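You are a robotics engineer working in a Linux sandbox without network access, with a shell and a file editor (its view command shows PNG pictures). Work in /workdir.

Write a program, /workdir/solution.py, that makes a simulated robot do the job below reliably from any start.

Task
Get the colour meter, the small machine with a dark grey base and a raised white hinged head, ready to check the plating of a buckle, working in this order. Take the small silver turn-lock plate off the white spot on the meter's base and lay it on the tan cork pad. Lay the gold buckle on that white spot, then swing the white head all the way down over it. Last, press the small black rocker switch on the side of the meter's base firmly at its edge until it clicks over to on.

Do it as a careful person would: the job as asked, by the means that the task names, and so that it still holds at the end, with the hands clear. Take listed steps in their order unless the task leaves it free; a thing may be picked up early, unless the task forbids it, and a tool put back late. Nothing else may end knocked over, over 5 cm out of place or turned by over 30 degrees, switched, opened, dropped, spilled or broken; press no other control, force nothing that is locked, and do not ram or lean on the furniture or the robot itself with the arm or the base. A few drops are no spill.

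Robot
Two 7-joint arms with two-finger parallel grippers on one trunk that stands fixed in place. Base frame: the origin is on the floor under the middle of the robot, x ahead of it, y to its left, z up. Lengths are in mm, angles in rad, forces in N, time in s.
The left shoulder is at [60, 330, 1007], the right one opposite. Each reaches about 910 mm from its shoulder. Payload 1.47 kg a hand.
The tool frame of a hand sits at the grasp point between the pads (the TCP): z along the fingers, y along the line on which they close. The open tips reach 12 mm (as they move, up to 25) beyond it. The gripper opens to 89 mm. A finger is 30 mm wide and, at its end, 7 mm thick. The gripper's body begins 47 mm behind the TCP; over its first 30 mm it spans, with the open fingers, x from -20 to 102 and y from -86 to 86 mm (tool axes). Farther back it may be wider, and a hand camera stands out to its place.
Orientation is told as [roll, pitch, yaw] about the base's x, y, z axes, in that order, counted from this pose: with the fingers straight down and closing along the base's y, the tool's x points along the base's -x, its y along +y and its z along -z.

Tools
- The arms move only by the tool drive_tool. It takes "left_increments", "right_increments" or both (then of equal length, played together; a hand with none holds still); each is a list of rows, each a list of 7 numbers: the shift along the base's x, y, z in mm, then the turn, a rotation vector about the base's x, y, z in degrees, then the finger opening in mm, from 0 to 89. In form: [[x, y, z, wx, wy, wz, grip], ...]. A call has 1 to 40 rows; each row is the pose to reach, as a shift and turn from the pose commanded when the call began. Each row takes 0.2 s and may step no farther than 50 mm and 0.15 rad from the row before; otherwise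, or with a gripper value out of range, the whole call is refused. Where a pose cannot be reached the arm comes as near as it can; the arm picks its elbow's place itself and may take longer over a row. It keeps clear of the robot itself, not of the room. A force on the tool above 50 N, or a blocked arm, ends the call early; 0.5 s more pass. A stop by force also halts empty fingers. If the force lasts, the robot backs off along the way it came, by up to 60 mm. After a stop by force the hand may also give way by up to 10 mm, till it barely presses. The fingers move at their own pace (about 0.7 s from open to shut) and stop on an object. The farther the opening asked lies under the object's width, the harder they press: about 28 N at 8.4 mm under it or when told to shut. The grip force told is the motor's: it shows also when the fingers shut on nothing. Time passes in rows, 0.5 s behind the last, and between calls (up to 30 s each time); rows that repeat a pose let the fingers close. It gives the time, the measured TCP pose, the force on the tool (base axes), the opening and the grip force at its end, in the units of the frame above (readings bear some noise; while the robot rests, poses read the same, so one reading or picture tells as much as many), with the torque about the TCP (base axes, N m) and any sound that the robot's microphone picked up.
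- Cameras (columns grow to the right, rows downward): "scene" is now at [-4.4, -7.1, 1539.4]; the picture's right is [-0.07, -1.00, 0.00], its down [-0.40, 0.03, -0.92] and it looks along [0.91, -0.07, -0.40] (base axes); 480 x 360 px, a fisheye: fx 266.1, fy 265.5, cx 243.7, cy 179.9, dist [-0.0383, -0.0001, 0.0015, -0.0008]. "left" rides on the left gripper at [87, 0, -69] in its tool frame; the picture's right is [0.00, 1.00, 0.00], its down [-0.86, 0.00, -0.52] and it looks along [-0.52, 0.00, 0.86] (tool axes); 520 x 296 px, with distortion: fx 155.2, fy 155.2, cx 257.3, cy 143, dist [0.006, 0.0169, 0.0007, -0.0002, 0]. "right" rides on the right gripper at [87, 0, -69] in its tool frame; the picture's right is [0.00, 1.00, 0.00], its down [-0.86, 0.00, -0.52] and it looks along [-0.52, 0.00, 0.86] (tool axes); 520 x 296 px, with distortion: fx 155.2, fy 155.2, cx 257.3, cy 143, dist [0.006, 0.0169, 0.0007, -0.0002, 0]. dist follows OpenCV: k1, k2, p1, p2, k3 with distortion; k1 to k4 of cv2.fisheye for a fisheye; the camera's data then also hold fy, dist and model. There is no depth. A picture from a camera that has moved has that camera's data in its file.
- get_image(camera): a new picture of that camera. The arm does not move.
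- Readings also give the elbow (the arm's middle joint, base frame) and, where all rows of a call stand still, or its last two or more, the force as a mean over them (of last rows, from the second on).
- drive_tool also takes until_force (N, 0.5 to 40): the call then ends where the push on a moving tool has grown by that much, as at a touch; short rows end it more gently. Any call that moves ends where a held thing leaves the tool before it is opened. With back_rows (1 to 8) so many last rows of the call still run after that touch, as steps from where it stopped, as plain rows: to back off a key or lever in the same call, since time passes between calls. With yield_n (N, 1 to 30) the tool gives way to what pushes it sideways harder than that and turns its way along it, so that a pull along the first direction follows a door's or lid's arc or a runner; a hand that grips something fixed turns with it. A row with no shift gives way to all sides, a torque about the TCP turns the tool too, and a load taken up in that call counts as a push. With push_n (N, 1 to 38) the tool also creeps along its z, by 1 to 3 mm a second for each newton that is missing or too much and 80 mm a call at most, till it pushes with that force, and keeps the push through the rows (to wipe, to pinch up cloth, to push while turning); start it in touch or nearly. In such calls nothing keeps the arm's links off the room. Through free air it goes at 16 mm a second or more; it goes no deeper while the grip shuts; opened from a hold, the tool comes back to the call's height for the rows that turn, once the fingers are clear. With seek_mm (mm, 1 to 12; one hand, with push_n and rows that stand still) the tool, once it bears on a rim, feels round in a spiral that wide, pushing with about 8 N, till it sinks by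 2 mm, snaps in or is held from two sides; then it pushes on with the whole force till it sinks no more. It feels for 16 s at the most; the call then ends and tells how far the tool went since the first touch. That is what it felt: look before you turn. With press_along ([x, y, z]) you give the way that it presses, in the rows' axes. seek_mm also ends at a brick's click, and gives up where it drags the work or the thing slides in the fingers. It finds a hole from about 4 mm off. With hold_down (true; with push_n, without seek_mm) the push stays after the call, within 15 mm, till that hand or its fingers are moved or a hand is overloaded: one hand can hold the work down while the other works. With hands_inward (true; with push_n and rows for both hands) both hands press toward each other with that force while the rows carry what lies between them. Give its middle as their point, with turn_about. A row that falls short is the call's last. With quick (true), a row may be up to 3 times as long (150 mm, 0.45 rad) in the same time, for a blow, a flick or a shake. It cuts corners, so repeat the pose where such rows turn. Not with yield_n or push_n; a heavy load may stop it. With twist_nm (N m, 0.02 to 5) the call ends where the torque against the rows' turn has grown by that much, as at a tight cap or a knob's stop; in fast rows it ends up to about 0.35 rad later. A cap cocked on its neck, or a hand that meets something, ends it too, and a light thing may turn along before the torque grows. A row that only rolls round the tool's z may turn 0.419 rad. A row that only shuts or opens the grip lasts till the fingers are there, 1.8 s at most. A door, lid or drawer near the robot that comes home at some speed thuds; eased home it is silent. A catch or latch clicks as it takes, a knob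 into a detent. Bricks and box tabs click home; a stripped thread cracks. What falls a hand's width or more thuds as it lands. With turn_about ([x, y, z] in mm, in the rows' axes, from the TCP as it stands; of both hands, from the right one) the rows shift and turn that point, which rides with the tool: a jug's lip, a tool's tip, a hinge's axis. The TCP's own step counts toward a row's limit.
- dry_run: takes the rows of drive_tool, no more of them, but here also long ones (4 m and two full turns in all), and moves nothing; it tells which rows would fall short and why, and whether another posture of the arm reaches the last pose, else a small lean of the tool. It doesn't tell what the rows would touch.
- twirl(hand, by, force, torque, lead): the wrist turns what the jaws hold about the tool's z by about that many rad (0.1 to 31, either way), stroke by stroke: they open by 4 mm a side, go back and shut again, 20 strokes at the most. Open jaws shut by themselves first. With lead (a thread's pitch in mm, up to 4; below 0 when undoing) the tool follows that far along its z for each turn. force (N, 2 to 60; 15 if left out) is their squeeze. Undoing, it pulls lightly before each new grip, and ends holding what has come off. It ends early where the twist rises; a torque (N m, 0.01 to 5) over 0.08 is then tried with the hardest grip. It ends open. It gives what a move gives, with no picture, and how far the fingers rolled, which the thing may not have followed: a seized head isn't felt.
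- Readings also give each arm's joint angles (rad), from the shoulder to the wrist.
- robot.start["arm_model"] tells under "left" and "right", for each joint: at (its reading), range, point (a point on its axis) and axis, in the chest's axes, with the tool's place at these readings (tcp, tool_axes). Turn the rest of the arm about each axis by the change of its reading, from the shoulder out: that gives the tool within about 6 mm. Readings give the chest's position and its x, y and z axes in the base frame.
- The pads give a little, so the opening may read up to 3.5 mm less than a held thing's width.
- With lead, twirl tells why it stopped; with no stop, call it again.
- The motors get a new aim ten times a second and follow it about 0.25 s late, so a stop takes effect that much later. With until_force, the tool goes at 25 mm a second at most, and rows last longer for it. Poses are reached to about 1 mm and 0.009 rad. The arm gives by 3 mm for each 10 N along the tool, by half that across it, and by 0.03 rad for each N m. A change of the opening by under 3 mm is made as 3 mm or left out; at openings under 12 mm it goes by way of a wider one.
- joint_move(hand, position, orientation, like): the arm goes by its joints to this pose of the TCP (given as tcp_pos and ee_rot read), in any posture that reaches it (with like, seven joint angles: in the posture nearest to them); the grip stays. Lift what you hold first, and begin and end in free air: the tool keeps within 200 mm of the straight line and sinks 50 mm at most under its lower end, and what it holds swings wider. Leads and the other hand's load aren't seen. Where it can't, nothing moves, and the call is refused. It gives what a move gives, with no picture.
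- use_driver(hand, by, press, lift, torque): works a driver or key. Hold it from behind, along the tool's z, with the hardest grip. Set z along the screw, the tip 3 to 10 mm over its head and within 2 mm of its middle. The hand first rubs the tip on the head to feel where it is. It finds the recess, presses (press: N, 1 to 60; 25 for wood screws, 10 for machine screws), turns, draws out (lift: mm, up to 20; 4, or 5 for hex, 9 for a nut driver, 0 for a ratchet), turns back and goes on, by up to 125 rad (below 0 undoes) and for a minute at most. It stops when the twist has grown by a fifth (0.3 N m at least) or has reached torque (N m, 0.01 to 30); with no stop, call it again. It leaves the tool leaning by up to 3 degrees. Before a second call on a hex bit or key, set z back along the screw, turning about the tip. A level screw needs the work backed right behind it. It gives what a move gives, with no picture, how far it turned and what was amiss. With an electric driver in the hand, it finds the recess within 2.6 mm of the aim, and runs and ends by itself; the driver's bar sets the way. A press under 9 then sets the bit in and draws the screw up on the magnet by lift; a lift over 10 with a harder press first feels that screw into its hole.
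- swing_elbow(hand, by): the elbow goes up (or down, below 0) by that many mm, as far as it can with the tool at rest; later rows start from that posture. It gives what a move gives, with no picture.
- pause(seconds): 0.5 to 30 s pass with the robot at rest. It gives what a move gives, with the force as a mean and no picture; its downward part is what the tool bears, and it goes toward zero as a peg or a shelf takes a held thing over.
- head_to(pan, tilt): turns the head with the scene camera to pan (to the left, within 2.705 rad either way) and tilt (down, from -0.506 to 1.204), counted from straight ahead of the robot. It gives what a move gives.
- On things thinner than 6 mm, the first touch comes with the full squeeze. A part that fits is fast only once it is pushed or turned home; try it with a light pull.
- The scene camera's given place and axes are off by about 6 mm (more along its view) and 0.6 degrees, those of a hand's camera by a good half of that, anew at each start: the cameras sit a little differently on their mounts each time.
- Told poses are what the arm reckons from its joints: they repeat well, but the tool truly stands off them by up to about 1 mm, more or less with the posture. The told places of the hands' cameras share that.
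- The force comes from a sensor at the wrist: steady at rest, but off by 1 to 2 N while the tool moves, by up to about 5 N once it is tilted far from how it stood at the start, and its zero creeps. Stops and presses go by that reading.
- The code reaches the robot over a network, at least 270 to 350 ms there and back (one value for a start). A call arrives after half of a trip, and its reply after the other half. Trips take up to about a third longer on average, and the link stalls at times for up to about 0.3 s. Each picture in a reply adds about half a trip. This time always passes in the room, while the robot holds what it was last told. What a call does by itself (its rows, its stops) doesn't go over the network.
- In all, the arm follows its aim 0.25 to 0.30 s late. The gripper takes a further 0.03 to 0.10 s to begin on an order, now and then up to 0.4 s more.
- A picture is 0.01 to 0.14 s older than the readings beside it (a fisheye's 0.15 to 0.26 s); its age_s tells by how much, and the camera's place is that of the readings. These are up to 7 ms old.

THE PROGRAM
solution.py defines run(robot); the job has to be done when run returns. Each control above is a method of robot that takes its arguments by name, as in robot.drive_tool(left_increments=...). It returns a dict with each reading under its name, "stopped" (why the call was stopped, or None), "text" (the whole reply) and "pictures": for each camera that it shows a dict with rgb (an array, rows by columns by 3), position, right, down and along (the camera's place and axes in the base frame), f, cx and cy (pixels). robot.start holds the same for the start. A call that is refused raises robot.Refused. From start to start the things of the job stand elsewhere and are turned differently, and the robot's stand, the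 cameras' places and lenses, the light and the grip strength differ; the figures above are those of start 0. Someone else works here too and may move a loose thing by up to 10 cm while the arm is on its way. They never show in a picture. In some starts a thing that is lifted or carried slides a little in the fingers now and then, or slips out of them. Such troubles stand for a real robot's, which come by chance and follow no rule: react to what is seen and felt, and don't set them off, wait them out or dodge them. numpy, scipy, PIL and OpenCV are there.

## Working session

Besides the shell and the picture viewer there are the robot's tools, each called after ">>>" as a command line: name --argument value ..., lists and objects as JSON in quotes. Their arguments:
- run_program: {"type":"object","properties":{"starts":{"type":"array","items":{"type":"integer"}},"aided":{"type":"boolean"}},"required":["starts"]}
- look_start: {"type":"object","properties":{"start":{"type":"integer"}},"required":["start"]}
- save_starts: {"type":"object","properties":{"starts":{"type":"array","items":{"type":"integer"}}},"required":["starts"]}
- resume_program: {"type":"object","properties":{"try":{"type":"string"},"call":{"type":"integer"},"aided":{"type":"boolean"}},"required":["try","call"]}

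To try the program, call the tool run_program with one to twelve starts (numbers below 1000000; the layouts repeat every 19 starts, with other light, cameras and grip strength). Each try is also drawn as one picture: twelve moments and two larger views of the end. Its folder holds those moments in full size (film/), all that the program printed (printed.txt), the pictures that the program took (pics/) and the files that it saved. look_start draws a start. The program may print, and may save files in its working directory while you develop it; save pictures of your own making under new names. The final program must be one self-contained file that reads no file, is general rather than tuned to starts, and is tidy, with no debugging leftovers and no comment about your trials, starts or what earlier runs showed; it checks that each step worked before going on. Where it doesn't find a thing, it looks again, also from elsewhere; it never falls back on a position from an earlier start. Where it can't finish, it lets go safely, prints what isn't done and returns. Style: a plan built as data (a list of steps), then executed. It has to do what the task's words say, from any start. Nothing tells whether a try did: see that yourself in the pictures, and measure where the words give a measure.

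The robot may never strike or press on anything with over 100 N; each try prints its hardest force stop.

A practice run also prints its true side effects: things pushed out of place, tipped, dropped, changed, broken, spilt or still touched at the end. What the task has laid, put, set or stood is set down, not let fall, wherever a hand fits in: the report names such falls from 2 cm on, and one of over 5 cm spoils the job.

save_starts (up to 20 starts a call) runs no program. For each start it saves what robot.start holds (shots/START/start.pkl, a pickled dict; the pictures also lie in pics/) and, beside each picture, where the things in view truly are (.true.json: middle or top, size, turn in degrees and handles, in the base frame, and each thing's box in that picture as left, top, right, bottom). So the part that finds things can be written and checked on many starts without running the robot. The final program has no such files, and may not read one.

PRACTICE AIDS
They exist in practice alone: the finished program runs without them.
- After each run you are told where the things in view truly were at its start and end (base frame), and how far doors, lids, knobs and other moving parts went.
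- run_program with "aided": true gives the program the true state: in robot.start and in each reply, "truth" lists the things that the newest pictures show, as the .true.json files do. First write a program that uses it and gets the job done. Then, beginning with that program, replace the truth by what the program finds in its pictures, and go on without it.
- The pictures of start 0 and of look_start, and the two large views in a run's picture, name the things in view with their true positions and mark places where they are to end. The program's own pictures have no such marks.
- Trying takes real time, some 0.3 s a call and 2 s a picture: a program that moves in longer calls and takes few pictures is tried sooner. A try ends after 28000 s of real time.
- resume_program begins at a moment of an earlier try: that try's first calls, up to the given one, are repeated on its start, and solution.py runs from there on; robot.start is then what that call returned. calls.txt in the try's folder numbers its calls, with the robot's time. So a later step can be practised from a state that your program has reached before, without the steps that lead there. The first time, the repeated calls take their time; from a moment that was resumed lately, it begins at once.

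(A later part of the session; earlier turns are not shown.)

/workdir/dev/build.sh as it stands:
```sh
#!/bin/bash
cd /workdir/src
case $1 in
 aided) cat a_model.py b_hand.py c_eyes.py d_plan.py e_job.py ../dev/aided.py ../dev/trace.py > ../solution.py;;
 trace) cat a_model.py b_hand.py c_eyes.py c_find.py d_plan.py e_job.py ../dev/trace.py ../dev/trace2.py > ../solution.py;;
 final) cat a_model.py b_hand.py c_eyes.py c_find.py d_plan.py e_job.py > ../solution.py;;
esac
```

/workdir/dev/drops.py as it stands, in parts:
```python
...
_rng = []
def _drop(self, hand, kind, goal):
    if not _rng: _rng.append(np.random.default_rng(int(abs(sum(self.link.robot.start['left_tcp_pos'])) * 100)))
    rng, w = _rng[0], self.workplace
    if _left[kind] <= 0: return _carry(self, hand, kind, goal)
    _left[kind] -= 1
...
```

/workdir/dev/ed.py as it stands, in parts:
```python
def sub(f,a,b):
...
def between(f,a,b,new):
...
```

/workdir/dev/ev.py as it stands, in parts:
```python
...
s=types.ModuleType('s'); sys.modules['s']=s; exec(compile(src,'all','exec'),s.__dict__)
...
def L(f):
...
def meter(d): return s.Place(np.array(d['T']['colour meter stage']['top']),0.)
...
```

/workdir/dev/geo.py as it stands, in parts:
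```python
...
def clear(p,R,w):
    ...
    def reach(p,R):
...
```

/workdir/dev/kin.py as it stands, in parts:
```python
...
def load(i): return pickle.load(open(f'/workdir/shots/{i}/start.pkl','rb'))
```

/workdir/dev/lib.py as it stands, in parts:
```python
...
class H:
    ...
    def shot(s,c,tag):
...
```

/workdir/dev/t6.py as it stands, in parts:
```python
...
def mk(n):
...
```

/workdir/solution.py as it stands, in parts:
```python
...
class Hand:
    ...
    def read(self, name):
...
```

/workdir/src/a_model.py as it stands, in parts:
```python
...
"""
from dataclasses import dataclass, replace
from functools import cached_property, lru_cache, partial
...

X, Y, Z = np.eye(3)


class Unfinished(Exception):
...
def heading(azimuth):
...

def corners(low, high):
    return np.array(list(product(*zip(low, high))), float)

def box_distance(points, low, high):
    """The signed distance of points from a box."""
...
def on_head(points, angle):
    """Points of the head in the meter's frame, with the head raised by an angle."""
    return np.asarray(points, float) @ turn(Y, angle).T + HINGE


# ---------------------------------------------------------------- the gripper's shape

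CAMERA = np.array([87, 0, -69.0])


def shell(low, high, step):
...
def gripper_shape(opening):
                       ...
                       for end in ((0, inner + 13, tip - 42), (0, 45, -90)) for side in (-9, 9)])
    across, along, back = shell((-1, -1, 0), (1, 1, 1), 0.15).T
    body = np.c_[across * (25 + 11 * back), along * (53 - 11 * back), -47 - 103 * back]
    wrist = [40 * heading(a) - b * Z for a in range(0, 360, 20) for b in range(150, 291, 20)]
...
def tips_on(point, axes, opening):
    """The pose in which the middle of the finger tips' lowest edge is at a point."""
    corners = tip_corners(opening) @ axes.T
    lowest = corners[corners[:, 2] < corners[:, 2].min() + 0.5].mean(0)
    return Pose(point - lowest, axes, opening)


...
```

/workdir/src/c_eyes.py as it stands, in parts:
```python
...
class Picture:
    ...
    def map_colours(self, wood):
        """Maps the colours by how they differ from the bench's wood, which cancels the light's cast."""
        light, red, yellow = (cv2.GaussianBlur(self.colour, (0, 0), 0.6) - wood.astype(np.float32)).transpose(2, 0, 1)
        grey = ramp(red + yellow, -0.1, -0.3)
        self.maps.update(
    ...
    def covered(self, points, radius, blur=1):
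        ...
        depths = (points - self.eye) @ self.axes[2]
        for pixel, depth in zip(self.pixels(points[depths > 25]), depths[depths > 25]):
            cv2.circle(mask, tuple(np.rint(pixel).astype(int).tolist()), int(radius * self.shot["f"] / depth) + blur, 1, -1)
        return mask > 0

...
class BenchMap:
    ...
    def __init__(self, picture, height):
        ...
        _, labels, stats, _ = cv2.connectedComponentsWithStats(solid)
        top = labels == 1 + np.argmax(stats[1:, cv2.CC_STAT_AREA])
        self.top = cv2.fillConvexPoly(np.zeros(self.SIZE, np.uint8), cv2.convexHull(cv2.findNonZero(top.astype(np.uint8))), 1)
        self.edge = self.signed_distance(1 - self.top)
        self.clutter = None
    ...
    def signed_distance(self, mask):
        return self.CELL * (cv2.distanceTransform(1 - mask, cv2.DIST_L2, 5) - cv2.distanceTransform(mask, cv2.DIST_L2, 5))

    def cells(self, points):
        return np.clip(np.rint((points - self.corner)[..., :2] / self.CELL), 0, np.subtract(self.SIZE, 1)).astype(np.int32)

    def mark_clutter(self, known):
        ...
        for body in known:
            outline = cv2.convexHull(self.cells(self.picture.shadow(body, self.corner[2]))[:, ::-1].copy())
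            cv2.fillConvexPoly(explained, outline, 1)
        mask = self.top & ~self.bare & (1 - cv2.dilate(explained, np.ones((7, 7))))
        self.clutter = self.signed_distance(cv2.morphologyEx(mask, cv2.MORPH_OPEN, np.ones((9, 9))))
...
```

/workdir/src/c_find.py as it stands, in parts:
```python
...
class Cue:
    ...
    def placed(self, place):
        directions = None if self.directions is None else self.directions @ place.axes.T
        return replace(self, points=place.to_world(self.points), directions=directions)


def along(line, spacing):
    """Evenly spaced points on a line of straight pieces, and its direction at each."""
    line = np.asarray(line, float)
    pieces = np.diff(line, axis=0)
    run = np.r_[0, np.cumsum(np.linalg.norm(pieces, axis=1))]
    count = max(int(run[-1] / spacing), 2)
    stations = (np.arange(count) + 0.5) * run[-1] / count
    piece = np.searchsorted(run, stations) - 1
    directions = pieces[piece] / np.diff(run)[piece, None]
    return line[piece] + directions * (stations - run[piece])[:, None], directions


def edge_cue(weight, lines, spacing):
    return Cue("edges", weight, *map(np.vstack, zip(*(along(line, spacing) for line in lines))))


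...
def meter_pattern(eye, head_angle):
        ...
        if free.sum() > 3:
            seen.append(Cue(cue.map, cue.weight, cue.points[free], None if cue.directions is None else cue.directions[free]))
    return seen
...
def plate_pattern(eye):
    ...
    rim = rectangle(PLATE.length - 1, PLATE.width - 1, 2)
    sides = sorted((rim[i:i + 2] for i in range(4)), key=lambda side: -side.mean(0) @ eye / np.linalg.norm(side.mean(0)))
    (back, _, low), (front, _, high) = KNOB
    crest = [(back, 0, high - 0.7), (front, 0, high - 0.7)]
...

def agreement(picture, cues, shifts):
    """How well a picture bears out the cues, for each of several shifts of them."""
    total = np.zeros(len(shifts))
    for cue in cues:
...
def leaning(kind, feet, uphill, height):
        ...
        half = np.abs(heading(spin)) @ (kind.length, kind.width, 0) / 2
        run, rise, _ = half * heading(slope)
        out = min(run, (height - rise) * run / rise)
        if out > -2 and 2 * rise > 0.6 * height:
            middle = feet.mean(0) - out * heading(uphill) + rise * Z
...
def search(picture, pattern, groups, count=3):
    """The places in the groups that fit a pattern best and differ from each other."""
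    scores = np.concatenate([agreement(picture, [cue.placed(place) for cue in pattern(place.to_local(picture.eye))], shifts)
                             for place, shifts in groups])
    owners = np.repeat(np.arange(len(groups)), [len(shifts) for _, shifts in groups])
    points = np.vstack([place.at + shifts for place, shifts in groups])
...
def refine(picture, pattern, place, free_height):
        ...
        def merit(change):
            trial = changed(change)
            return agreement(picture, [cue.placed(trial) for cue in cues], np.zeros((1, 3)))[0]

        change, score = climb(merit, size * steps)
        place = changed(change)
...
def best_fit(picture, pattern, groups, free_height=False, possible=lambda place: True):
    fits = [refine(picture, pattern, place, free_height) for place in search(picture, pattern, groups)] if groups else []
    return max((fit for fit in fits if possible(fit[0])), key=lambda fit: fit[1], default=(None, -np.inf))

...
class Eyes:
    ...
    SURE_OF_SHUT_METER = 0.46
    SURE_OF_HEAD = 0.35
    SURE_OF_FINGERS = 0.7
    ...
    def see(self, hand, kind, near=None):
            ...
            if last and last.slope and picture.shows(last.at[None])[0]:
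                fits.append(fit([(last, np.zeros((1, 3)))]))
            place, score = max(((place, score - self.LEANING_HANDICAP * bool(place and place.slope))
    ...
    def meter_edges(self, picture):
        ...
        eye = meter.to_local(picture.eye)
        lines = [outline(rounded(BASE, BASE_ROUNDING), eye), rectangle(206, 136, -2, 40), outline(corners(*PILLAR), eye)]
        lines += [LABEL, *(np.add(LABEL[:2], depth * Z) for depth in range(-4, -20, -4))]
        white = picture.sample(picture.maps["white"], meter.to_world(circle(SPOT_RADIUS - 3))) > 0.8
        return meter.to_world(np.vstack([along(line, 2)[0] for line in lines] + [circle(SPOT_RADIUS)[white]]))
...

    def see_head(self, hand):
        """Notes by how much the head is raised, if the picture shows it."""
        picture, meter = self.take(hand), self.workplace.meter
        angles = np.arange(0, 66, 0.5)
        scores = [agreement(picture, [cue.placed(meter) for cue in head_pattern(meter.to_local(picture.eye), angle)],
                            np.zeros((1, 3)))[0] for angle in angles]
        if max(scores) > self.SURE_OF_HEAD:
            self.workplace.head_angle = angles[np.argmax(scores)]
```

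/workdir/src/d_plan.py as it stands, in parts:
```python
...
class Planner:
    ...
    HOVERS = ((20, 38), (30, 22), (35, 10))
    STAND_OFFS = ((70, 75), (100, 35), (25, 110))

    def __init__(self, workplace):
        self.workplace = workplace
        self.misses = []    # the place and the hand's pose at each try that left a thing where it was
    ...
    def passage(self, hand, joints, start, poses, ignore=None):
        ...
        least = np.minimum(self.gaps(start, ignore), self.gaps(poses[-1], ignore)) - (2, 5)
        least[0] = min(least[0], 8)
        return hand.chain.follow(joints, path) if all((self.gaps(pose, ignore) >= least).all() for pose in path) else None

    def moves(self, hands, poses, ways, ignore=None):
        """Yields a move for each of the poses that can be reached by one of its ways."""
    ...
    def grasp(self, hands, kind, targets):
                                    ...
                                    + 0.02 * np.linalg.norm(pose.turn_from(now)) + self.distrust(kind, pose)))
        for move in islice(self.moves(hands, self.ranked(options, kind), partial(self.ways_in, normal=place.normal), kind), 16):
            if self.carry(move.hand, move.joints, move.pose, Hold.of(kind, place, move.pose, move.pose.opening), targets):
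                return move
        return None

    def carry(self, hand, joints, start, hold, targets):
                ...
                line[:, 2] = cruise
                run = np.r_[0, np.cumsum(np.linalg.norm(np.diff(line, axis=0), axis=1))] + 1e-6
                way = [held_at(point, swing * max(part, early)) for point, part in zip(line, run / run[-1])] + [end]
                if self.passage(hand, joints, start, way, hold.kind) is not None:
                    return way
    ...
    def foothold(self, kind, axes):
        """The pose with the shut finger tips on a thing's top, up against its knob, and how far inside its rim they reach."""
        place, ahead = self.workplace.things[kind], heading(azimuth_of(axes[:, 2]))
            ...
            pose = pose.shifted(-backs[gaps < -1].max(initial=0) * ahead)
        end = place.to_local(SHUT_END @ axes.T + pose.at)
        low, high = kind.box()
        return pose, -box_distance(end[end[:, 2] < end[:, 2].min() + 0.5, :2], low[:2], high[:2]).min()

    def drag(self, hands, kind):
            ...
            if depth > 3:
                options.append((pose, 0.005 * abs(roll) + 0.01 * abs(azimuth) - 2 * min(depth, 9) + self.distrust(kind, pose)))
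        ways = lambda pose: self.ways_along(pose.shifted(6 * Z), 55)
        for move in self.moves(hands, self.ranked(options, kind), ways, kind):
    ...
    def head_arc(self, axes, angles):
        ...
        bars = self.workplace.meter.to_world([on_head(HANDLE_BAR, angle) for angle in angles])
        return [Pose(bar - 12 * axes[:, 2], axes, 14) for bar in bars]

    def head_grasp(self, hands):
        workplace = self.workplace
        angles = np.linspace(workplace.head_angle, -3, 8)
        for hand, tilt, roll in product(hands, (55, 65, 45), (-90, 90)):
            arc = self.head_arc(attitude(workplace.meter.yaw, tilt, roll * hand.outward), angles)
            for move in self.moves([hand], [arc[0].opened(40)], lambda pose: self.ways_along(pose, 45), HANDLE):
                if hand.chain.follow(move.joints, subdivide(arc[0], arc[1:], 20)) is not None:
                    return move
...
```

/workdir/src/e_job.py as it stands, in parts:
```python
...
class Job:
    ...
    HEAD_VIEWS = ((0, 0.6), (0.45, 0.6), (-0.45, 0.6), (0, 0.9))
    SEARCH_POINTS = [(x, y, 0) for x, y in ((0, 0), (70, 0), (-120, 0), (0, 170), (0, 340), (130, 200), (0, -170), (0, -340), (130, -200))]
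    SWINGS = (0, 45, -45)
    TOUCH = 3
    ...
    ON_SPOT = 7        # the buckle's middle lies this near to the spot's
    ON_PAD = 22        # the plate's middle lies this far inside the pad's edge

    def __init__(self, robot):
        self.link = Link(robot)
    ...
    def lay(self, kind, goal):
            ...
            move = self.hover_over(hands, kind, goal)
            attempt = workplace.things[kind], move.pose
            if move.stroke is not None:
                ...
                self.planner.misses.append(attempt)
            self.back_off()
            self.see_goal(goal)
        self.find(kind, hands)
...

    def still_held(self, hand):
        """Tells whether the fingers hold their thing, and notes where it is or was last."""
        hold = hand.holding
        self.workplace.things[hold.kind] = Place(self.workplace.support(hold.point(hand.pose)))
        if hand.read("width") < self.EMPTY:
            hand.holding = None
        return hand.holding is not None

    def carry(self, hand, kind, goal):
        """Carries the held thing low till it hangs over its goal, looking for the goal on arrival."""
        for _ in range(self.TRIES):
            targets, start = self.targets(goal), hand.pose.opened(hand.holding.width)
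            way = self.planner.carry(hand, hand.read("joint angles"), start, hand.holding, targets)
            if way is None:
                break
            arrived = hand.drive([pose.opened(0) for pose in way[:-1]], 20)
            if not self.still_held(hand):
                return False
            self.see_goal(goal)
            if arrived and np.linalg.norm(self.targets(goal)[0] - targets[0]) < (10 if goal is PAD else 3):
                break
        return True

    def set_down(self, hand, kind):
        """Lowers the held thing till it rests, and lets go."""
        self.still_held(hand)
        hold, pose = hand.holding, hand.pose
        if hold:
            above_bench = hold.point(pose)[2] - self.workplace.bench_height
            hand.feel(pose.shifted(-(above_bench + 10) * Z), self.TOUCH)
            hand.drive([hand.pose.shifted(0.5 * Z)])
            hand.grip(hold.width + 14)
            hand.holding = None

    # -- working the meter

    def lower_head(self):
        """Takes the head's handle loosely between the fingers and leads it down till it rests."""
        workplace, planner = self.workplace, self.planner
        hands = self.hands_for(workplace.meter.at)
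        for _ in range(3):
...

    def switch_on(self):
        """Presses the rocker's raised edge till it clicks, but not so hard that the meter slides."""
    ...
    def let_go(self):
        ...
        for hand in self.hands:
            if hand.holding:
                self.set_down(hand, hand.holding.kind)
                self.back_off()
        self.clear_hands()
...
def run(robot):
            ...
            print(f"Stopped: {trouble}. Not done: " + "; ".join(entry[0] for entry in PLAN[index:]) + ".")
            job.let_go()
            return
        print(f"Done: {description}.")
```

View /workdir/runs/033_start93/film.png

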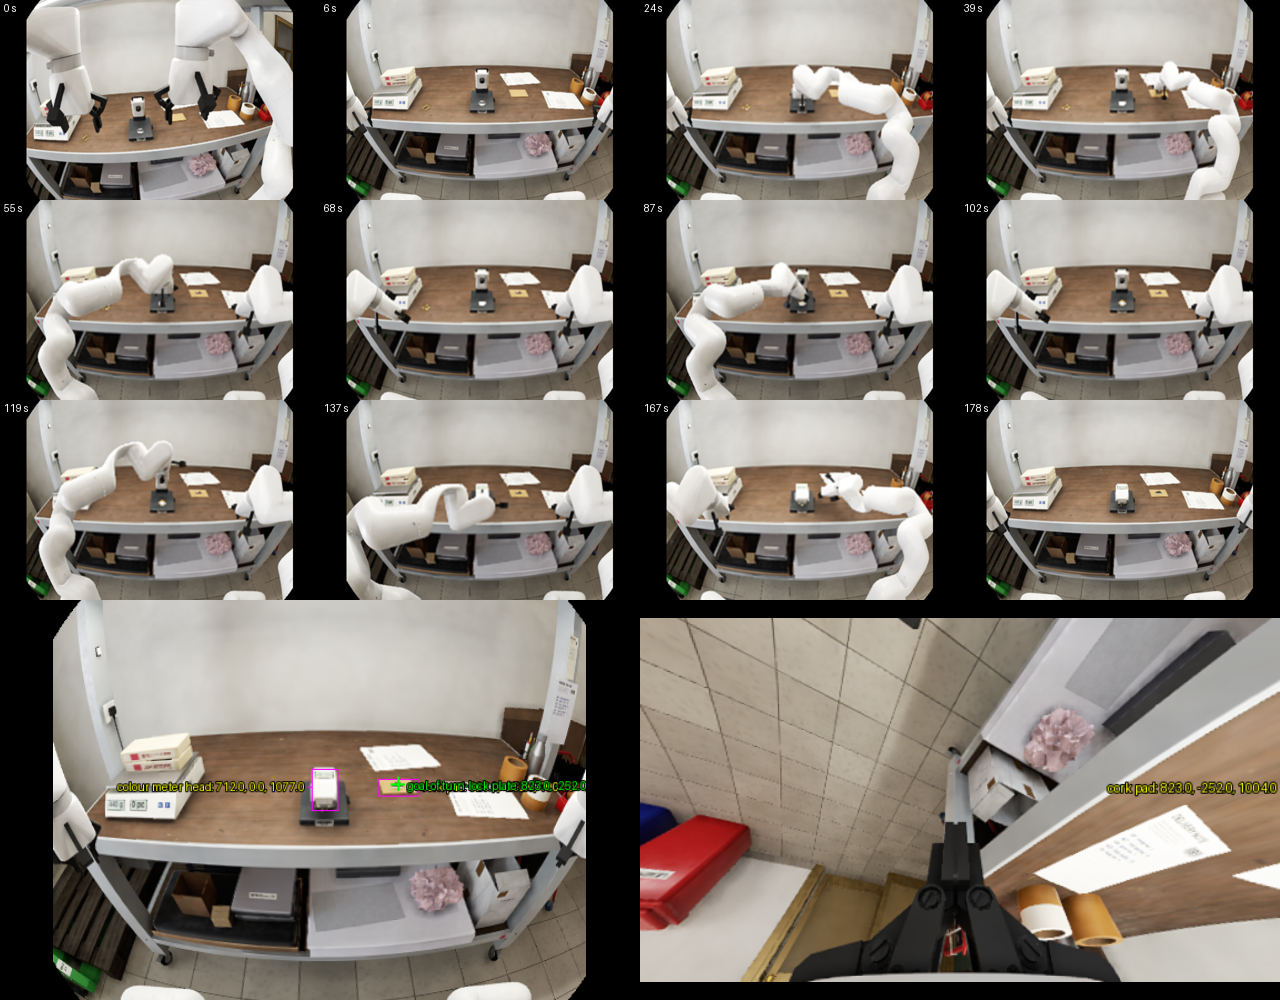

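```bash
cd /workdir/dev; cat t6.py t7.py; python3 - <<'E'
import json,glob
for n in range(19):
    T={}
    for f in glob.glob(f'/workdir/shots/{n}/pics/*.true.json'):
        j=json.load(open(f))
        for t in (j if isinstance(j,list) else j.get('things',[])): T[t['name']]=t
    print(n,{k:([round(x) for x in (v.get('centre') or v.get('top'))[:2]],round(v.get('yaw',0))) for k,v in T.items() if k in('buckle','cork pad','colour meter stage','turn-lock plate')})
E
python3 -m pyflakes --version; python3 -m vulture --version; python3 -m flake8 --version
```

```text
from ev import *
class BM:
    def from_clutter(b,p): return np.full(len(p),99.)
    from_edge=from_clutter
def mk(n):
    st=pickle.load(open(f'/workdir/shots/{n}/start.pkl','rb')); T={t['name']:t for t in __import__('json').load(open(f'/workdir/shots/{n}/pics/000_scene.true.json'))['things']}
    class R: start=st
    j=s.Job(R); w=j.workplace; w.meter=s.Place(np.array(T['colour meter stage']['top']),0); w.bench_map=BM()
    w.things={k:place(T[k.name]) for k in(s.PAD,s.PLATE,s.BUCKLE)}
    for h in j.hands: h.parked=True
    return j
if __name__=='__main__':
  for n in range(19):
    j=mk(n); w=j.workplace; w.head_angle=2; w.things[s.PLATE]=s.Place(w.things[s.PAD].at+8*s.Z)
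    m,inw=j.planner.rocker_press(j.hands[1:])
    if m is None: print(n,None); continue
    c=s.tip_corners(0)@m.pose.axes.T+m.pose.at
    print(n,w.meter.at,m.pose.axes.T.round(2).tolist(),j.planner.gaps(m.pose),len(m.way),m.posture[1][6].round(1))
  print(w.meter.to_local(c))
from t6 import *
from multiprocessing import Pool
def job(n):
    j=mk(n); w=j.workplace; o=f'{n} {w.meter.at}\n'; t=time.time()
    for x in (92,80,65,50):
        o+=f'x={x}: '
        for y in (45,25,10,0,-10,-25,-45):
            w.things[s.PLATE]=s.Place(w.meter.to_world((x,y,0)),90); hands=j.hands_for(w.things[s.PLATE].at)
            m=j.planner.grasp(hands,s.PLATE,j.targets(s.PAD)); c='G'
            if m is None: m=j.planner.drag(hands,s.PLATE); c='d'
            if m is None: o+='      ----       '; continue
            z=m.pose.axes[:,2]; o+=f"{c}{m.hand.side[0]}{np.degrees(np.arctan2(z[1],z[0])):4.0f}/{np.degrees(np.arccos(-z[2])):2.0f}/{np.degrees(np.arctan2(-m.pose.axes[2,1],-m.pose.axes[2,0])):4.0f} g{j.planner.gaps(m.pose,s.PLATE)[0]:2.0f} d{j.planner.foothold(s.PLATE,m.pose.axes)[1]:2.0f} "
        o+='\n'
    return o+f'{time.time()-t:.0f}s'
if __name__=='__main__':
    for o in Pool(2).map(job,[int(a) for a in sys.argv[1:]],1): print(o)
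0 {'turn-lock plate': ([735, 50], -90), 'cork pad': ([872, -211], 59), 'buckle': ([657, 418], -70), 'colour meter stage': ([735, 50], 180)}
1 {'turn-lock plate': ([585, -50], -90), 'cork pad': ([520, -382], 103), 'buckle': ([683, 333], 75), 'colour meter stage': ([585, -50], -180)}
2 {'turn-lock plate': ([635, 50], -90), 'cork pad': ([723, -112], 105), 'buckle': ([533, 200], -23), 'colour meter stage': ([635, 50], 180)}
3 {'turn-lock plate': ([735, 50], -90), 'cork pad': ([772, -286], 69), 'buckle': ([611, 164], -163), 'colour meter stage': ([735, 50], -180)}
4 {'turn-lock plate': ([685, 100], -90), 'cork pad': ([675, -172], -152), 'buckle': ([750, 217], -119), 'colour meter stage': ([685, 100], -180)}
5 {'turn-lock plate': ([635, 100], -90), 'cork pad': ([581, -88], -89), 'buckle': ([680, 232], 136), 'colour meter stage': ([635, 100], 180)}
6 {'turn-lock plate': ([685, 100], -90), 'cork pad': ([599, -115], -18), 'buckle': ([684, 497], -10), 'colour meter stage': ([685, 100], -180)}
7 {'turn-lock plate': ([735, 100], -90), 'cork pad': ([699, -157], -138), 'buckle': ([695, 449], 53), 'colour meter stage': ([735, 100], -180)}
8 {'turn-lock plate': ([685, 100], -90), 'cork pad': ([632, -61], -176), 'buckle': ([584, 499], 135), 'colour meter stage': ([685, 100], -180)}
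9 {'turn-lock plate': ([735, 50], -90), 'cork pad': ([719, -233], 13), 'buckle': ([687, 468], -43), 'colour meter stage': ([735, 50], 180)}
10 {'turn-lock plate': ([635, 50], -90), 'cork pad': ([697, -169], 16), 'buckle': ([622, 302], -19), 'colour meter stage': ([635, 50], 180)}
11 {'turn-lock plate': ([685, 50], -90), 'cork pad': ([676, -293], -166), 'buckle': ([701, 217], -70), 'colour meter stage': ([685, 50], -180)}
12 {'turn-lock plate': ([685, 0], -90), 'cork pad': ([790, -159], -92), 'buckle': ([575, 315], -19), 'colour meter stage': ([685, 0], 180)}
13 {'turn-lock plate': ([635, 50], -90), 'cork pad': ([703, -264], -143), 'buckle': ([734, 379], 139), 'colour meter stage': ([635, 50], -180)}
14 {'turn-lock plate': ([685, 100], -90), 'cork pad': ([716, -202], 6), 'buckle': ([565, 587], -78), 'colour meter stage': ([685, 100], -180)}
15 {'turn-lock plate': ([635, 50], -90), 'cork pad': ([744, -117], 40), 'buckle': ([517, 238], 22), 'colour meter stage': ([635, 50], -180)}
16 {'turn-lock plate': ([635, 50], -90), 'cork pad': ([781, -260], 146), 'buckle': ([698, 224], 19), 'colour meter stage': ([635, 50], 180)}
17 {'turn-lock plate': ([685, 0], -90), 'cork pad': ([823, -252], 91), 'buckle': ([668, 346], -35), 'colour meter stage': ([685, 0], 180)}
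18 {'turn-lock plate': ([685, 50], -90), 'cork pad': ([735, -176], 19), 'buckle': ([659, 464], 36), 'colour meter stage': ([685, 50], -180)}
python3.13: No module named pyflakes
python3.13: No module named vulture
python3.13: No module named flake8
```

```bash
cd /workdir/dev; cat > t15.py <<'E'
from t6 import *
from multiprocessing import Pool
def job(i):
    rng=np.random.default_rng(i); j=mk(i%19); w=j.workplace; p=j.planner
    w.meter=s.Place(np.array([rng.choice([585,635,685,735,785],p=[.15,.25,.25,.25,.1]),rng.choice([-100,-50,0,50,100,150]),1025.]),0)
    w.things={s.PLATE:s.Place(w.meter.at+0,90)}
    while True:
        pad=s.Place(w.meter.at+[rng.uniform(-100,150),rng.uniform(-350,-130),-25],rng.uniform(0,180))
        if w.from_meter(pad.to_world(s.shell(*s.PAD.box(),10))).min()>25 and 500<pad.at[0]<890: break
    w.things[s.PAD]=pad
    while True:
        b=s.Place(w.meter.at+[rng.uniform(-140,130),rng.uniform(105,500),-25],rng.uniform(0,180))
        if w.from_meter(b.to_world(s.shell(*s.BUCKLE.box(),10))).min()>10 and 480<b.at[0]<860 : break
    w.things[s.BUCKLE]=b; bad=[]
    hands=j.hands_for(w.meter.at,pad.at)
    if not p.view(hands,w.meter.at,0): bad.append('viewmeter')
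    if not p.view(hands,pad.at,0): bad.append('viewpad')
    m=p.reach_for(hands,s.PLATE,j.targets(s.PAD))
    if not m: bad.append('plate')
    elif m.stroke is not None: bad.append('platedrag')
    w.things[s.PLATE]=s.Place(pad.at+8*s.Z,90)
    hands=j.hands_for(w.meter.at,b.at)
    if not p.view(hands,b.at,0): bad.append('viewb')
    m=p.reach_for(hands,s.BUCKLE,j.targets(s.SPOT))
    if not m: bad.append('buckle')
    elif m.stroke is not None: bad.append('buckledrag')
    w.things[s.BUCKLE]=s.Place(w.meter.at+0,90)
    if not p.head_grasp(j.hands): bad.append('head')
    w.head_angle=2
    if not p.view(j.hands[1:],w.meter.to_world((-50,-70,0)),0): bad.append('viewrock')
    if not p.rocker_press(j.hands[1:]): bad.append('rocker')
    return i,w.meter.at[:2].tolist(),(pad.at-w.meter.at)[:2].round().tolist(),round(pad.yaw),(b.at-w.meter.at)[:2].round().tolist(),round(b.yaw),bad
if __name__=='__main__':
    R=Pool(2).map(job,range(int(sys.argv[1]),int(sys.argv[2])),1)
    for r in R:
        if r[-1]: print(*r)
    print(len(R))
E
export OMP_NUM_THREADS=1; time timeout 550 python3 t15.py 0 150
```

```text
27 [735.0, -50.0] [-70.0, -279.0] 168 [73.0, 109.0] 36 ['buckledrag']
133 [785.0, -100.0] [-10.0, -223.0] 108 [-76.0, 430.0] 157 ['buckledrag']
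150
real	2m0.559s
user	3m58.381s
sys	0m0.187s
```

```bash
cd /workdir/dev; cat ed.py; cp -r ../src ../src_bak3; ./build.sh final; cd ..; python3 - <<'E'
import ast,re,collections
src=open('solution.py').read(); t=ast.parse(src)
names=collections.Counter(re.findall(r'[A-Za-z_]\w*',src))
for n in ast.walk(t):
    if isinstance(n,(ast.FunctionDef,ast.ClassDef)) and names[n.name]<2: print('unused',n.name)
    if isinstance(n,ast.Name) and isinstance(n.ctx,ast.Store) and names[n.id]<2: print('unused',n.id)
    if isinstance(n,ast.FunctionDef):
        st={x.id for x in ast.walk(n) if isinstance(x,ast.Name) and isinstance(x.ctx,ast.Store)}|{a.arg for a in n.args.args}
        ld={x.id for x in ast.walk(n) if isinstance(x,ast.Name) and isinstance(x.ctx,ast.Load)}
        if st-ld-{'_','self'}: print(n.name,'unused local',st-ld-{'_','self'})
        top={x.name for x in t.body if isinstance(x,(ast.FunctionDef,ast.ClassDef))}
        if st&top: print(n.name,'shadows',st&top)
print([ (i+1,len(l)) for i,l in enumerate(src.split('\n')) if len(l)>120])
E
grep -h "head " runs/033*/log.txt | grep true
```

```text
def sub(f,a,b):
    f='/workdir/src/'+f; s=open(f).read(); assert s.count(a)==1,(f,a,s.count(a)); open(f,'w').write(s.replace(a,b))
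def between(f,a,b,new):
    f='/workdir/src/'+f; s=open(f).read(); i=s.index(a); j=s.index(b,i); open(f,'w').write(s[:i]+new+s[j:])
A,B,C,F,P,J='a_model.py','b_hand.py','c_eyes.py','c_find.py','d_plan.py','e_job.py'
gripper_shape shadows {'along'}
tips_on shadows {'corners'}
along shadows {'run'}
leaning shadows {'run'}
mark_clutter shadows {'outline'}
carry shadows {'run'}
carry unused local {'kind'}
set_down unused local {'kind'}
[(511, 124), (574, 126), (588, 122), (591, 123), (692, 125), (723, 121), (791, 124), (824, 121), (981, 121), (1067, 122), (1151, 128), (1152, 122), (1207, 126), (1224, 127), (1270, 139)]
  [16] t=132.7 head 2.0 true None (0.1s)
  [17] t=117.4 head 0.5 true None (0.1s)
  [16] t=134.1 head 2.0 true None (0.1s)
  [16] t=138.0 head 1.0 true None (0.1s)
  [16] t=138.3 head 0.5 true None (0.1s)
  [17] t=112.1 head 1.0 true None (0.1s)
  [20] t=148.5 head 1.5 true None (0.1s)
  [16] t=136.5 head 1.5 true None (0.1s)
```

```bash
cd /workdir/dev; cat > /tmp/e1.py <<'E'
import sys; sys.path.insert(0,'/workdir/dev')
from ed import *
sub(A,"""    across, along, back = shell((-1, -1, 0), (1, 1, 1), 0.15).T
    body = np.c_[across * (25 + 11 * back), along * (53 - 11 * back), -47 - 103 * back]""",
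"""    x, y, back = shell((-1, -1, 0), (1, 1, 1), 0.15).T
    body = np.c_[x * (25 + 11 * back), y * (53 - 11 * back), -47 - 103 * back]""")
sub(A,"""    corners = tip_corners(opening) @ axes.T
    lowest = corners[corners[:, 2] < corners[:, 2].min() + 0.5].mean(0)
    return Pose(point - lowest, axes, opening)
""","""    return Pose(point - lowest(tip_corners(opening) @ axes.T).mean(0), axes, opening)
""")
sub(A,'''def box_distance(points, low, high):''','''def lowest(points):
    return points[points[:, 2] < points[:, 2].min() + 0.5]


def distances_along(line):
    return np.r_[0, np.cumsum(np.linalg.norm(np.diff(line, axis=0), axis=1))]


def box_distance(points, low, high):''')
sub(A,'''def corners(low, high):''','''def bearing(points):
    """How far points in the meter's frame stand raised about the head's hinge."""
    x, _, z = np.subtract(points, HINGE)
    return np.degrees(np.arctan2(z, -x))


def corners(low, high):''') if 0 else None
sub(A,'''    return np.asarray(points, float) @ turn(Y, angle).T + HINGE
''','''    return np.asarray(points, float) @ turn(Y, angle).T + HINGE


def head_angle_for(bar):
    """The head's angle at which its handle bar is at a point of the meter's frame."""
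    now, down = (np.arctan2(z, -x) for x, _, z in (bar - HINGE, HANDLE_BAR))
    return np.degrees(now - down)
''')
sub(C,"""        for pixel, depth in zip(self.pixels(points[depths > 25]), depths[depths > 25]):
            cv2.circle(mask, tuple(np.rint(pixel).astype(int).tolist()), int(radius * self.shot["f"] / depth) + blur, 1, -1)
""","""        pixels = np.rint(self.pixels(points[depths > 25])).astype(int).tolist()
        for pixel, depth in zip(pixels, depths[depths > 25]):
            cv2.circle(mask, tuple(pixel), int(radius * self.shot["f"] / depth) + blur, 1, -1)
""")
sub(C,"""        light, red, yellow = (cv2.GaussianBlur(self.colour, (0, 0), 0.6) - wood.astype(np.float32)).transpose(2, 0, 1)
""","""        difference = cv2.GaussianBlur(self.colour, (0, 0), 0.6) - wood.astype(np.float32)
        light, red, yellow = difference.transpose(2, 0, 1)
""")
sub(C,"""        top = labels == 1 + np.argmax(stats[1:, cv2.CC_STAT_AREA])
        self.top = cv2.fillConvexPoly(np.zeros(self.SIZE, np.uint8), cv2.convexHull(cv2.findNonZero(top.astype(np.uint8))), 1)
""","""        largest = (labels == 1 + np.argmax(stats[1:, cv2.CC_STAT_AREA])).astype(np.uint8)
        self.top = cv2.fillConvexPoly(np.zeros_like(largest), cv2.convexHull(cv2.findNonZero(largest)), 1)
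""")
sub(C,"""        return self.CELL * (cv2.distanceTransform(1 - mask, cv2.DIST_L2, 5) - cv2.distanceTransform(mask, cv2.DIST_L2, 5))
""","""        outside, inside = (cv2.distanceTransform(part, cv2.DIST_L2, 5) for part in (1 - mask, mask))
        return self.CELL * (outside - inside)
""")
sub(C,"""        return np.clip(np.rint((points - self.corner)[..., :2] / self.CELL), 0, np.subtract(self.SIZE, 1)).astype(np.int32)
""","""        cells = np.rint((points - self.corner)[..., :2] / self.CELL)
        return np.clip(cells, 0, np.subtract(self.SIZE, 1)).astype(np.int32)
""")
sub(C,"""            outline = cv2.convexHull(self.cells(self.picture.shadow(body, self.corner[2]))[:, ::-1].copy())
            cv2.fillConvexPoly(explained, outline, 1)
""","""            hidden = self.cells(self.picture.shadow(body, self.corner[2]))
            cv2.fillConvexPoly(explained, cv2.convexHull(hidden[:, ::-1].copy()), 1)
""")
sub(F,"""        return replace(self, points=place.to_world(self.points), directions=directions)
""","""        return replace(self, points=place.to_world(self.points), directions=directions)

    def only(self, chosen):
        directions = None if self.directions is None else self.directions[chosen]
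        return replace(self, points=self.points[chosen], directions=directions)
""")
sub(F,"seen.append(Cue(cue.map, cue.weight, cue.points[free], None if cue.directions is None else cue.directions[free]))","seen.append(cue.only(free))")
between(F,"    line = np.asarray(line, float)\n    pieces","\n\ndef edge_cue","""    line = np.asarray(line, float)
    knots = distances_along(line)
    count = max(int(knots[-1] / spacing), 2)
    stations = (np.arange(count) + 0.5) * knots[-1] / count
    piece = np.searchsorted(knots, stations) - 1
    directions = np.diff(line, axis=0)[piece] / np.diff(knots)[piece, None]
    return line[piece] + directions * (stations - knots[piece])[:, None], directions
""")
sub(F,"""    sides = sorted((rim[i:i + 2] for i in range(4)), key=lambda side: -side.mean(0) @ eye / np.linalg.norm(side.mean(0)))
""","""    sides = [rim[i:i + 2] for i in range(4)]
    sides.sort(key=lambda side: -side.mean(0) @ eye / np.linalg.norm(side.mean(0)))
""")
sub(F,"""        run, rise, _ = half * heading(slope)
        out = min(run, (height - rise) * run / rise)
""","""        spread, rise, _ = half * heading(slope)
        out = min(spread, (height - rise) * spread / rise)
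""")
sub(F,"""    scores = np.concatenate([agreement(picture, [cue.placed(place) for cue in pattern(place.to_local(picture.eye))], shifts)
                             for place, shifts in groups])
""","""    scores = np.concatenate([agreement(picture, laid_out(pattern, place, picture.eye), shifts)
                             for place, shifts in groups])
""")
sub(F,'''def agreement(picture, cues, shifts):
    """How well a picture bears out the cues, for each of several shifts of them."""
''','''def laid_out(pattern, place, eye):
    """A pattern's cues in the base frame, for a thing in a place."""
    return [cue.placed(place) for cue in pattern(place.to_local(eye))]


def agreement(picture, cues, shifts=NO_SHIFT):
    """How well a picture bears out the cues, for each of several shifts of them."""
''')
sub(F,"for cue in cues], np.zeros((1, 3)))[0]\n\n        change","for cue in cues])[0]\n\n        change")
sub(F,"fit([(last, np.zeros((1, 3)))])","fit([(last, NO_SHIFT)])")
sub(A,"X, Y, Z = np.eye(3)\n","X, Y, Z = np.eye(3)\nNO_SHIFT = np.zeros((1, 3))\n")
sub(F,"""    fits = [refine(picture, pattern, place, free_height) for place in search(picture, pattern, groups)] if groups else []
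""","""    places = search(picture, pattern, groups) if groups else []
    fits = [refine(picture, pattern, place, free_height) for place in places]
""")
sub(F,"""        lines = [outline(rounded(BASE, BASE_ROUNDING), eye), rectangle(206, 136, -2, 40), outline(corners(*PILLAR), eye)]
        lines += [LABEL, *(np.add(LABEL[:2], depth * Z) for depth in range(-4, -20, -4))]
""","""        lines = [outline(rounded(BASE, BASE_ROUNDING), eye), outline(corners(*PILLAR), eye),
                 rectangle(206, 136, -2, 40), LABEL, *(np.add(LABEL[:2], depth * Z) for depth in range(-4, -20, -4))]
""")
s=open('/workdir/src/'+F).read(); i=s.index('    def see_head')
open('/workdir/src/'+F,'w').write(s[:i]+'''    def see_head(self, hand):
        """Tells whether a hand's camera shows the head, and notes by how much it is raised."""
        picture, meter = self.take(hand), self.workplace.meter
        score, angle = max((agreement(picture, laid_out(partial(head_pattern, angle=angle), meter, picture.eye))[0], angle)
                           for angle in np.arange(0, 66, 0.5))
        if score > self.SURE_OF_HEAD:
            self.workplace.head_angle = angle
        return score > self.SURE_OF_HEAD
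'''.replace('''        score, angle = max((agreement(picture, laid_out(partial(head_pattern, angle=angle), meter, picture.eye))[0], angle)
                           for angle in np.arange(0, 66, 0.5))
''','''        patterns = {angle: partial(head_pattern, angle=angle) for angle in np.arange(0, 66, 0.5)}
        score, angle = max((agreement(picture, laid_out(pattern, meter, picture.eye))[0], angle)
                           for angle, pattern in patterns.items())
'''))
sub(P,"""        least[0] = min(least[0], 8)
        return hand.chain.follow(joints, path) if all((self.gaps(pose, ignore) >= least).all() for pose in path) else None
""","""        least[0] = min(least[0], 8)
        free = all((self.gaps(pose, ignore) >= least).all() for pose in path)
        return hand.chain.follow(joints, path) if free else None
""")
sub(P,"""        for move in islice(self.moves(hands, self.ranked(options, kind), partial(self.ways_in, normal=place.normal), kind), 16):
            if self.carry(move.hand, move.joints, move.pose, Hold.of(kind, place, move.pose, move.pose.opening), targets):
                return move
""","""        ways = partial(self.ways_in, normal=place.normal)
        for move in islice(self.moves(hands, self.ranked(options, kind), ways, kind), 16):
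            hold = Hold.of(kind, place, move.pose, move.pose.opening)
            if self.carry(move.hand, move.joints, move.pose, hold, targets):
                return move
""")
sub(P,"""                run = np.r_[0, np.cumsum(np.linalg.norm(np.diff(line, axis=0), axis=1))] + 1e-6
                way = [held_at(point, swing * max(part, early)) for point, part in zip(line, run / run[-1])] + [end]
""","""                gone = distances_along(line) + 1e-6
                way = [held_at(point, swing * max(part, early)) for point, part in zip(line, gone / gone[-1])] + [end]
""")
sub(P,'''"""The pose with the shut finger tips on a thing's top, up against its knob, and how far inside its rim they reach."""''','''"""The pose with the shut tips on a thing's top, up against any knob, and how far inside its rim they reach."""''')
sub(P,"""        end = place.to_local(SHUT_END @ axes.T + pose.at)
        low, high = kind.box()
        return pose, -box_distance(end[end[:, 2] < end[:, 2].min() + 0.5, :2], low[:2], high[:2]).min()
""","""        touching = lowest(place.to_local(SHUT_END @ axes.T + pose.at))
        low, high = kind.box()
        return pose, -box_distance(touching[:, :2], low[:2], high[:2]).min()
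""")
sub(P,"""                options.append((pose, 0.005 * abs(roll) + 0.01 * abs(azimuth) - 2 * min(depth, 9) + self.distrust(kind, pose)))
""","""                penalty = 0.005 * abs(roll) + 0.01 * abs(azimuth) - 2 * min(depth, 9)
                options.append((pose, penalty + self.distrust(kind, pose)))
""")
sub(P,"return [Pose(bar - 12 * axes[:, 2], axes, 14) for bar in bars]","return [Pose(bar - self.BAR_DEPTH * axes[:, 2], axes, self.LOOSE_ON_BAR) for bar in bars]")
sub(P,"""    def head_grasp(self, hands):
        workplace""",'''    def head_grasp(self, hands):
        """A move that puts the open fingers round the head's handle bar, from which they can lead it down."""
        workplace''')
sub(P,"""    STAND_OFFS = ((70, 75), (100, 35), (25, 110))
""","""    STAND_OFFS = ((70, 75), (100, 35), (25, 110))
    BAR_DEPTH = 12                 # how far beyond the grasp point the head's handle bar lies
    LOOSE_ON_BAR, CLEAR_OF_BAR = 14, 40
""")
sub(P,"""            for move in self.moves([hand], [arc[0].opened(40)], lambda pose: self.ways_along(pose, 45), HANDLE):
""","""            ways = partial(self.ways_along, short=45)
            for move in self.moves([hand], [arc[0].opened(self.CLEAR_OF_BAR)], ways, HANDLE):
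""")
sub(J,"""    SEARCH_POINTS = [(x, y, 0) for x, y in ((0, 0), (70, 0), (-120, 0), (0, 170), (0, 340), (130, 200), (0, -170), (0, -340), (130, -200))]
""","""    SEARCH_POINTS = [(0, 0, 0), (70, 0, 0), (-120, 0, 0), (0, 170, 0), (0, 340, 0), (130, 200, 0),
                     (0, -170, 0), (0, -340, 0), (130, -200, 0)]    # in the meter's frame
""")
sub(J,"""    ON_PAD = 22        # the plate's middle lies this far inside the pad's edge
""","""    ON_PAD = 22        # the plate's middle lies this far inside the pad's edge
    HEAD_DOWN = 6      # the head, resting on the buckle, shows as raised by less than this
""")
between(J,"            attempt = workplace.things[kind], move.pose","            self.back_off()\n            self.see_goal","""            self.planner.misses.append((workplace.things[kind], move.pose))
            if move.stroke is not None:
                self.drag(move, kind)
            elif self.take(move, kind):
                self.planner.misses.clear()
                self.carry(move.hand, goal)
                self.set_down(move.hand)
""")
between(J,"    def still_held","    def switch_on",'''    def still_held(self, hand):
        """Tells whether the fingers hold a thing, and notes where it is or was last."""
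        if hand.holding:
            self.workplace.things[hand.holding.kind] = Place(self.workplace.support(hand.holding.point(hand.pose)))
            if hand.read("width") < self.EMPTY:
                hand.holding = None
        return hand.holding is not None

    def carry(self, hand, goal):
        """Carries the held thing low till it hangs over its goal, looking for the goal on arrival."""
        for _ in range(self.TRIES):
            targets, start = self.targets(goal), hand.pose.opened(hand.holding.width)
            way = self.planner.carry(hand, hand.read("joint angles"), start, hand.holding, targets)
            if way is None:
                return
            arrived = hand.drive([pose.opened(0) for pose in way[:-1]], 20)
            if not self.still_held(hand):
                return
            self.see_goal(goal)
            if arrived and np.linalg.norm(self.targets(goal)[0] - targets[0]) < (10 if goal is PAD else 3):
                return

    def set_down(self, hand):
        """Lowers what the hand holds till it rests, and lets go."""
        if self.still_held(hand):
            above_bench = hand.holding.point(hand.pose)[2] - self.workplace.bench_height
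            hand.feel(hand.pose.shifted(-(above_bench + 10) * Z), self.TOUCH)
            hand.drive([hand.pose.shifted(0.5 * Z)])
            hand.grip(hand.holding.width + 14)
            hand.holding = None

    # -- working the meter

    def lower_head(self):
        """Leads the head down by its handle, anew till it is seen to be down."""
        hands = self.hands_for(self.workplace.meter.at)
        for _ in range(3):
            move = self.planner.head_grasp(hands)
            if move is None:
                raise Unfinished("the head's handle is out of reach")
            hand, axes = move.hand, move.pose.axes
            if self.set_out(move) and not hand.feel(move.pose, 5, 5):
                self.lead_down(hand, axes)
            hand.drive([hand.pose.shifted(-60 * axes[:, 2])])
            self.view_head(hands)
            if self.workplace.head_angle < self.HEAD_DOWN:
                return
        raise Unfinished("the head is not all the way down")

    def lead_down(self, hand, axes):
        """Takes the handle bar loosely between the fingers and follows its arc, slowly at the end, till it stops."""
        workplace, planner = self.workplace, self.planner
        hand.grip(planner.LOOSE_ON_BAR)
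        for angles, step, force in ((np.linspace(workplace.head_angle, 12, 12), 8, 12), ((8, 4, 0, -4), 2, 4)):
            hand.drive(planner.head_arc(axes, angles), step, until_force=force)
            if self.link.reading["stopped"]:
                bar = hand.pose.at + planner.BAR_DEPTH * axes[:, 2]
                workplace.head_angle = head_angle_for(workplace.meter.to_local(bar))
                break
        hand.grip(planner.CLEAR_OF_BAR)

    def view_head(self, hands):
        """Looks at the head from where the hand is, and from other sides if it does not show."""
        front = self.workplace.meter.to_world(-60 * X)
        for swing in self.SWINGS:
            if self.eyes.see_head(self.active):
                return
            self.go_and_view(hands, front, swing)
        self.eyes.see_head(self.active)

''')
sub(J,"""            if hand.holding:
                self.set_down(hand, hand.holding.kind)
""","""            if hand.holding:
                self.set_down(hand)
""")
sub(J,"""            job.let_go()
            return
""","""            with suppress(robot.Refused):
                job.let_go()
            return
""")
sub(A,"from dataclasses import","from contextlib import suppress\nfrom dataclasses import")
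E
python3 /tmp/e1.py && cat > t16.py <<'E'
from ev import *
import re
class Lk:
    def picture(self,c): return self.d['pic']
class H:
    def __init__(h,d): h.side=d['side']; h.pose=d['pose']; h.d=d
    def read(h,n): return h.pose.opening
A=s.agreement
for r in sorted(glob.glob('/workdir/runs/033*'))+sorted(glob.glob('/workdir/runs/030*')):
    F=sorted(glob.glob(r+'/*.pkl')); lg=open(r+'/log.txt').read()
    m=re.search(r'\[(\d+)\] t=\S+ head',lg)
    if not m: continue
    k=int(m[1]); lk=Lk(); w=s.Workplace(); e=s.Eyes(lk,w); lk.d=L(F[0]); e.survey(); o=[]
    i=next(i for i,f in enumerate(F) if 'scene' not in f)
    lk.d=L(F[i]); e.see_meter(H(lk.d))
    for j in (i,k-2,k-1,k):
        lk.d=L(F[j]); sc=[]
        def ag(*a): v=A(*a); sc.append(v.max()); return v
        s.agreement=ag; w.head_angle=-9; ok=e.see_head(H(lk.d)); s.agreement=A
        o.append(f'{w.head_angle}:{max(sc[-132:]):.2f}')
    print(r[-11:],*o)
E
python3 t16.py
```

```text
033_start86 -9:0.28 -9:0.19 0.5:0.58 1.0:0.62
033_start87 -9:0.22 -9:0.23 1.0:0.68 1.5:0.63
033_start88 -9:0.31 -9:0.14 2.5:0.61 1.0:0.57
033_start89 -9:0.32 -9:0.28 1.0:0.68 1.0:0.63
033_start90 -9:0.23 -9:0.18 1.5:0.48 1.0:0.54
033_start91 -9:0.29 -9:0.27 0.5:0.63 1.0:0.59
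033_start92 -9:0.19 -9:0.28 1.0:0.51 1.0:0.57
033_start93 -9:0.25 -9:0.15 2.5:0.60 1.0:0.59
030_start68 -9:0.24 -9:0.26 1.0:0.64 1.5:0.64
030_start69 -9:0.23 -9:0.16 1.0:0.62 1.5:0.63
030_start70 -9:0.27 -9:0.26 0.5:0.46 1.0:0.56
030_start71 -9:0.24 -9:0.16 0.0:0.60 0.5:0.62
030_start72 -9:0.30 -9:0.27 0.5:0.59 1.0:0.61
030_start73 -9:0.19 -9:0.23 1.0:0.65 1.5:0.64
030_start74 -9:0.23 -9:0.18 1.5:0.67 1.0:0.63
030_start75 -9:0.28 -9:0.27 1.0:0.56 1.0:0.62
030_start76 -9:0.15 -9:0.29 1.0:0.57 1.0:0.59
030_start78 -9:0.24 -9:0.16 1.0:0.69 2.0:0.65
030_start79 -9:0.28 -9:0.28 1.0:0.65 1.5:0.60
```

```bash
cd /workdir/dev; sed -i 's/SURE_OF_HEAD = 0.35/SURE_OF_HEAD = 0.39/' ../src/c_find.py; ./build.sh final; awk 'length>120{print FILENAME": "FNR": "length}' ../solution.py; ./build.sh trace; sed -i 's/return _carry(self, hand, kind, goal)/return _carry(self, hand, goal)/g; s/def _drop(self, hand, kind, goal):/def _drop(self, hand, goal):\n    kind = hand.holding.kind/' drops.py; python3 -c "import ast;ast.parse(open('../solution.py').read())"
```

```text
(no output)
```

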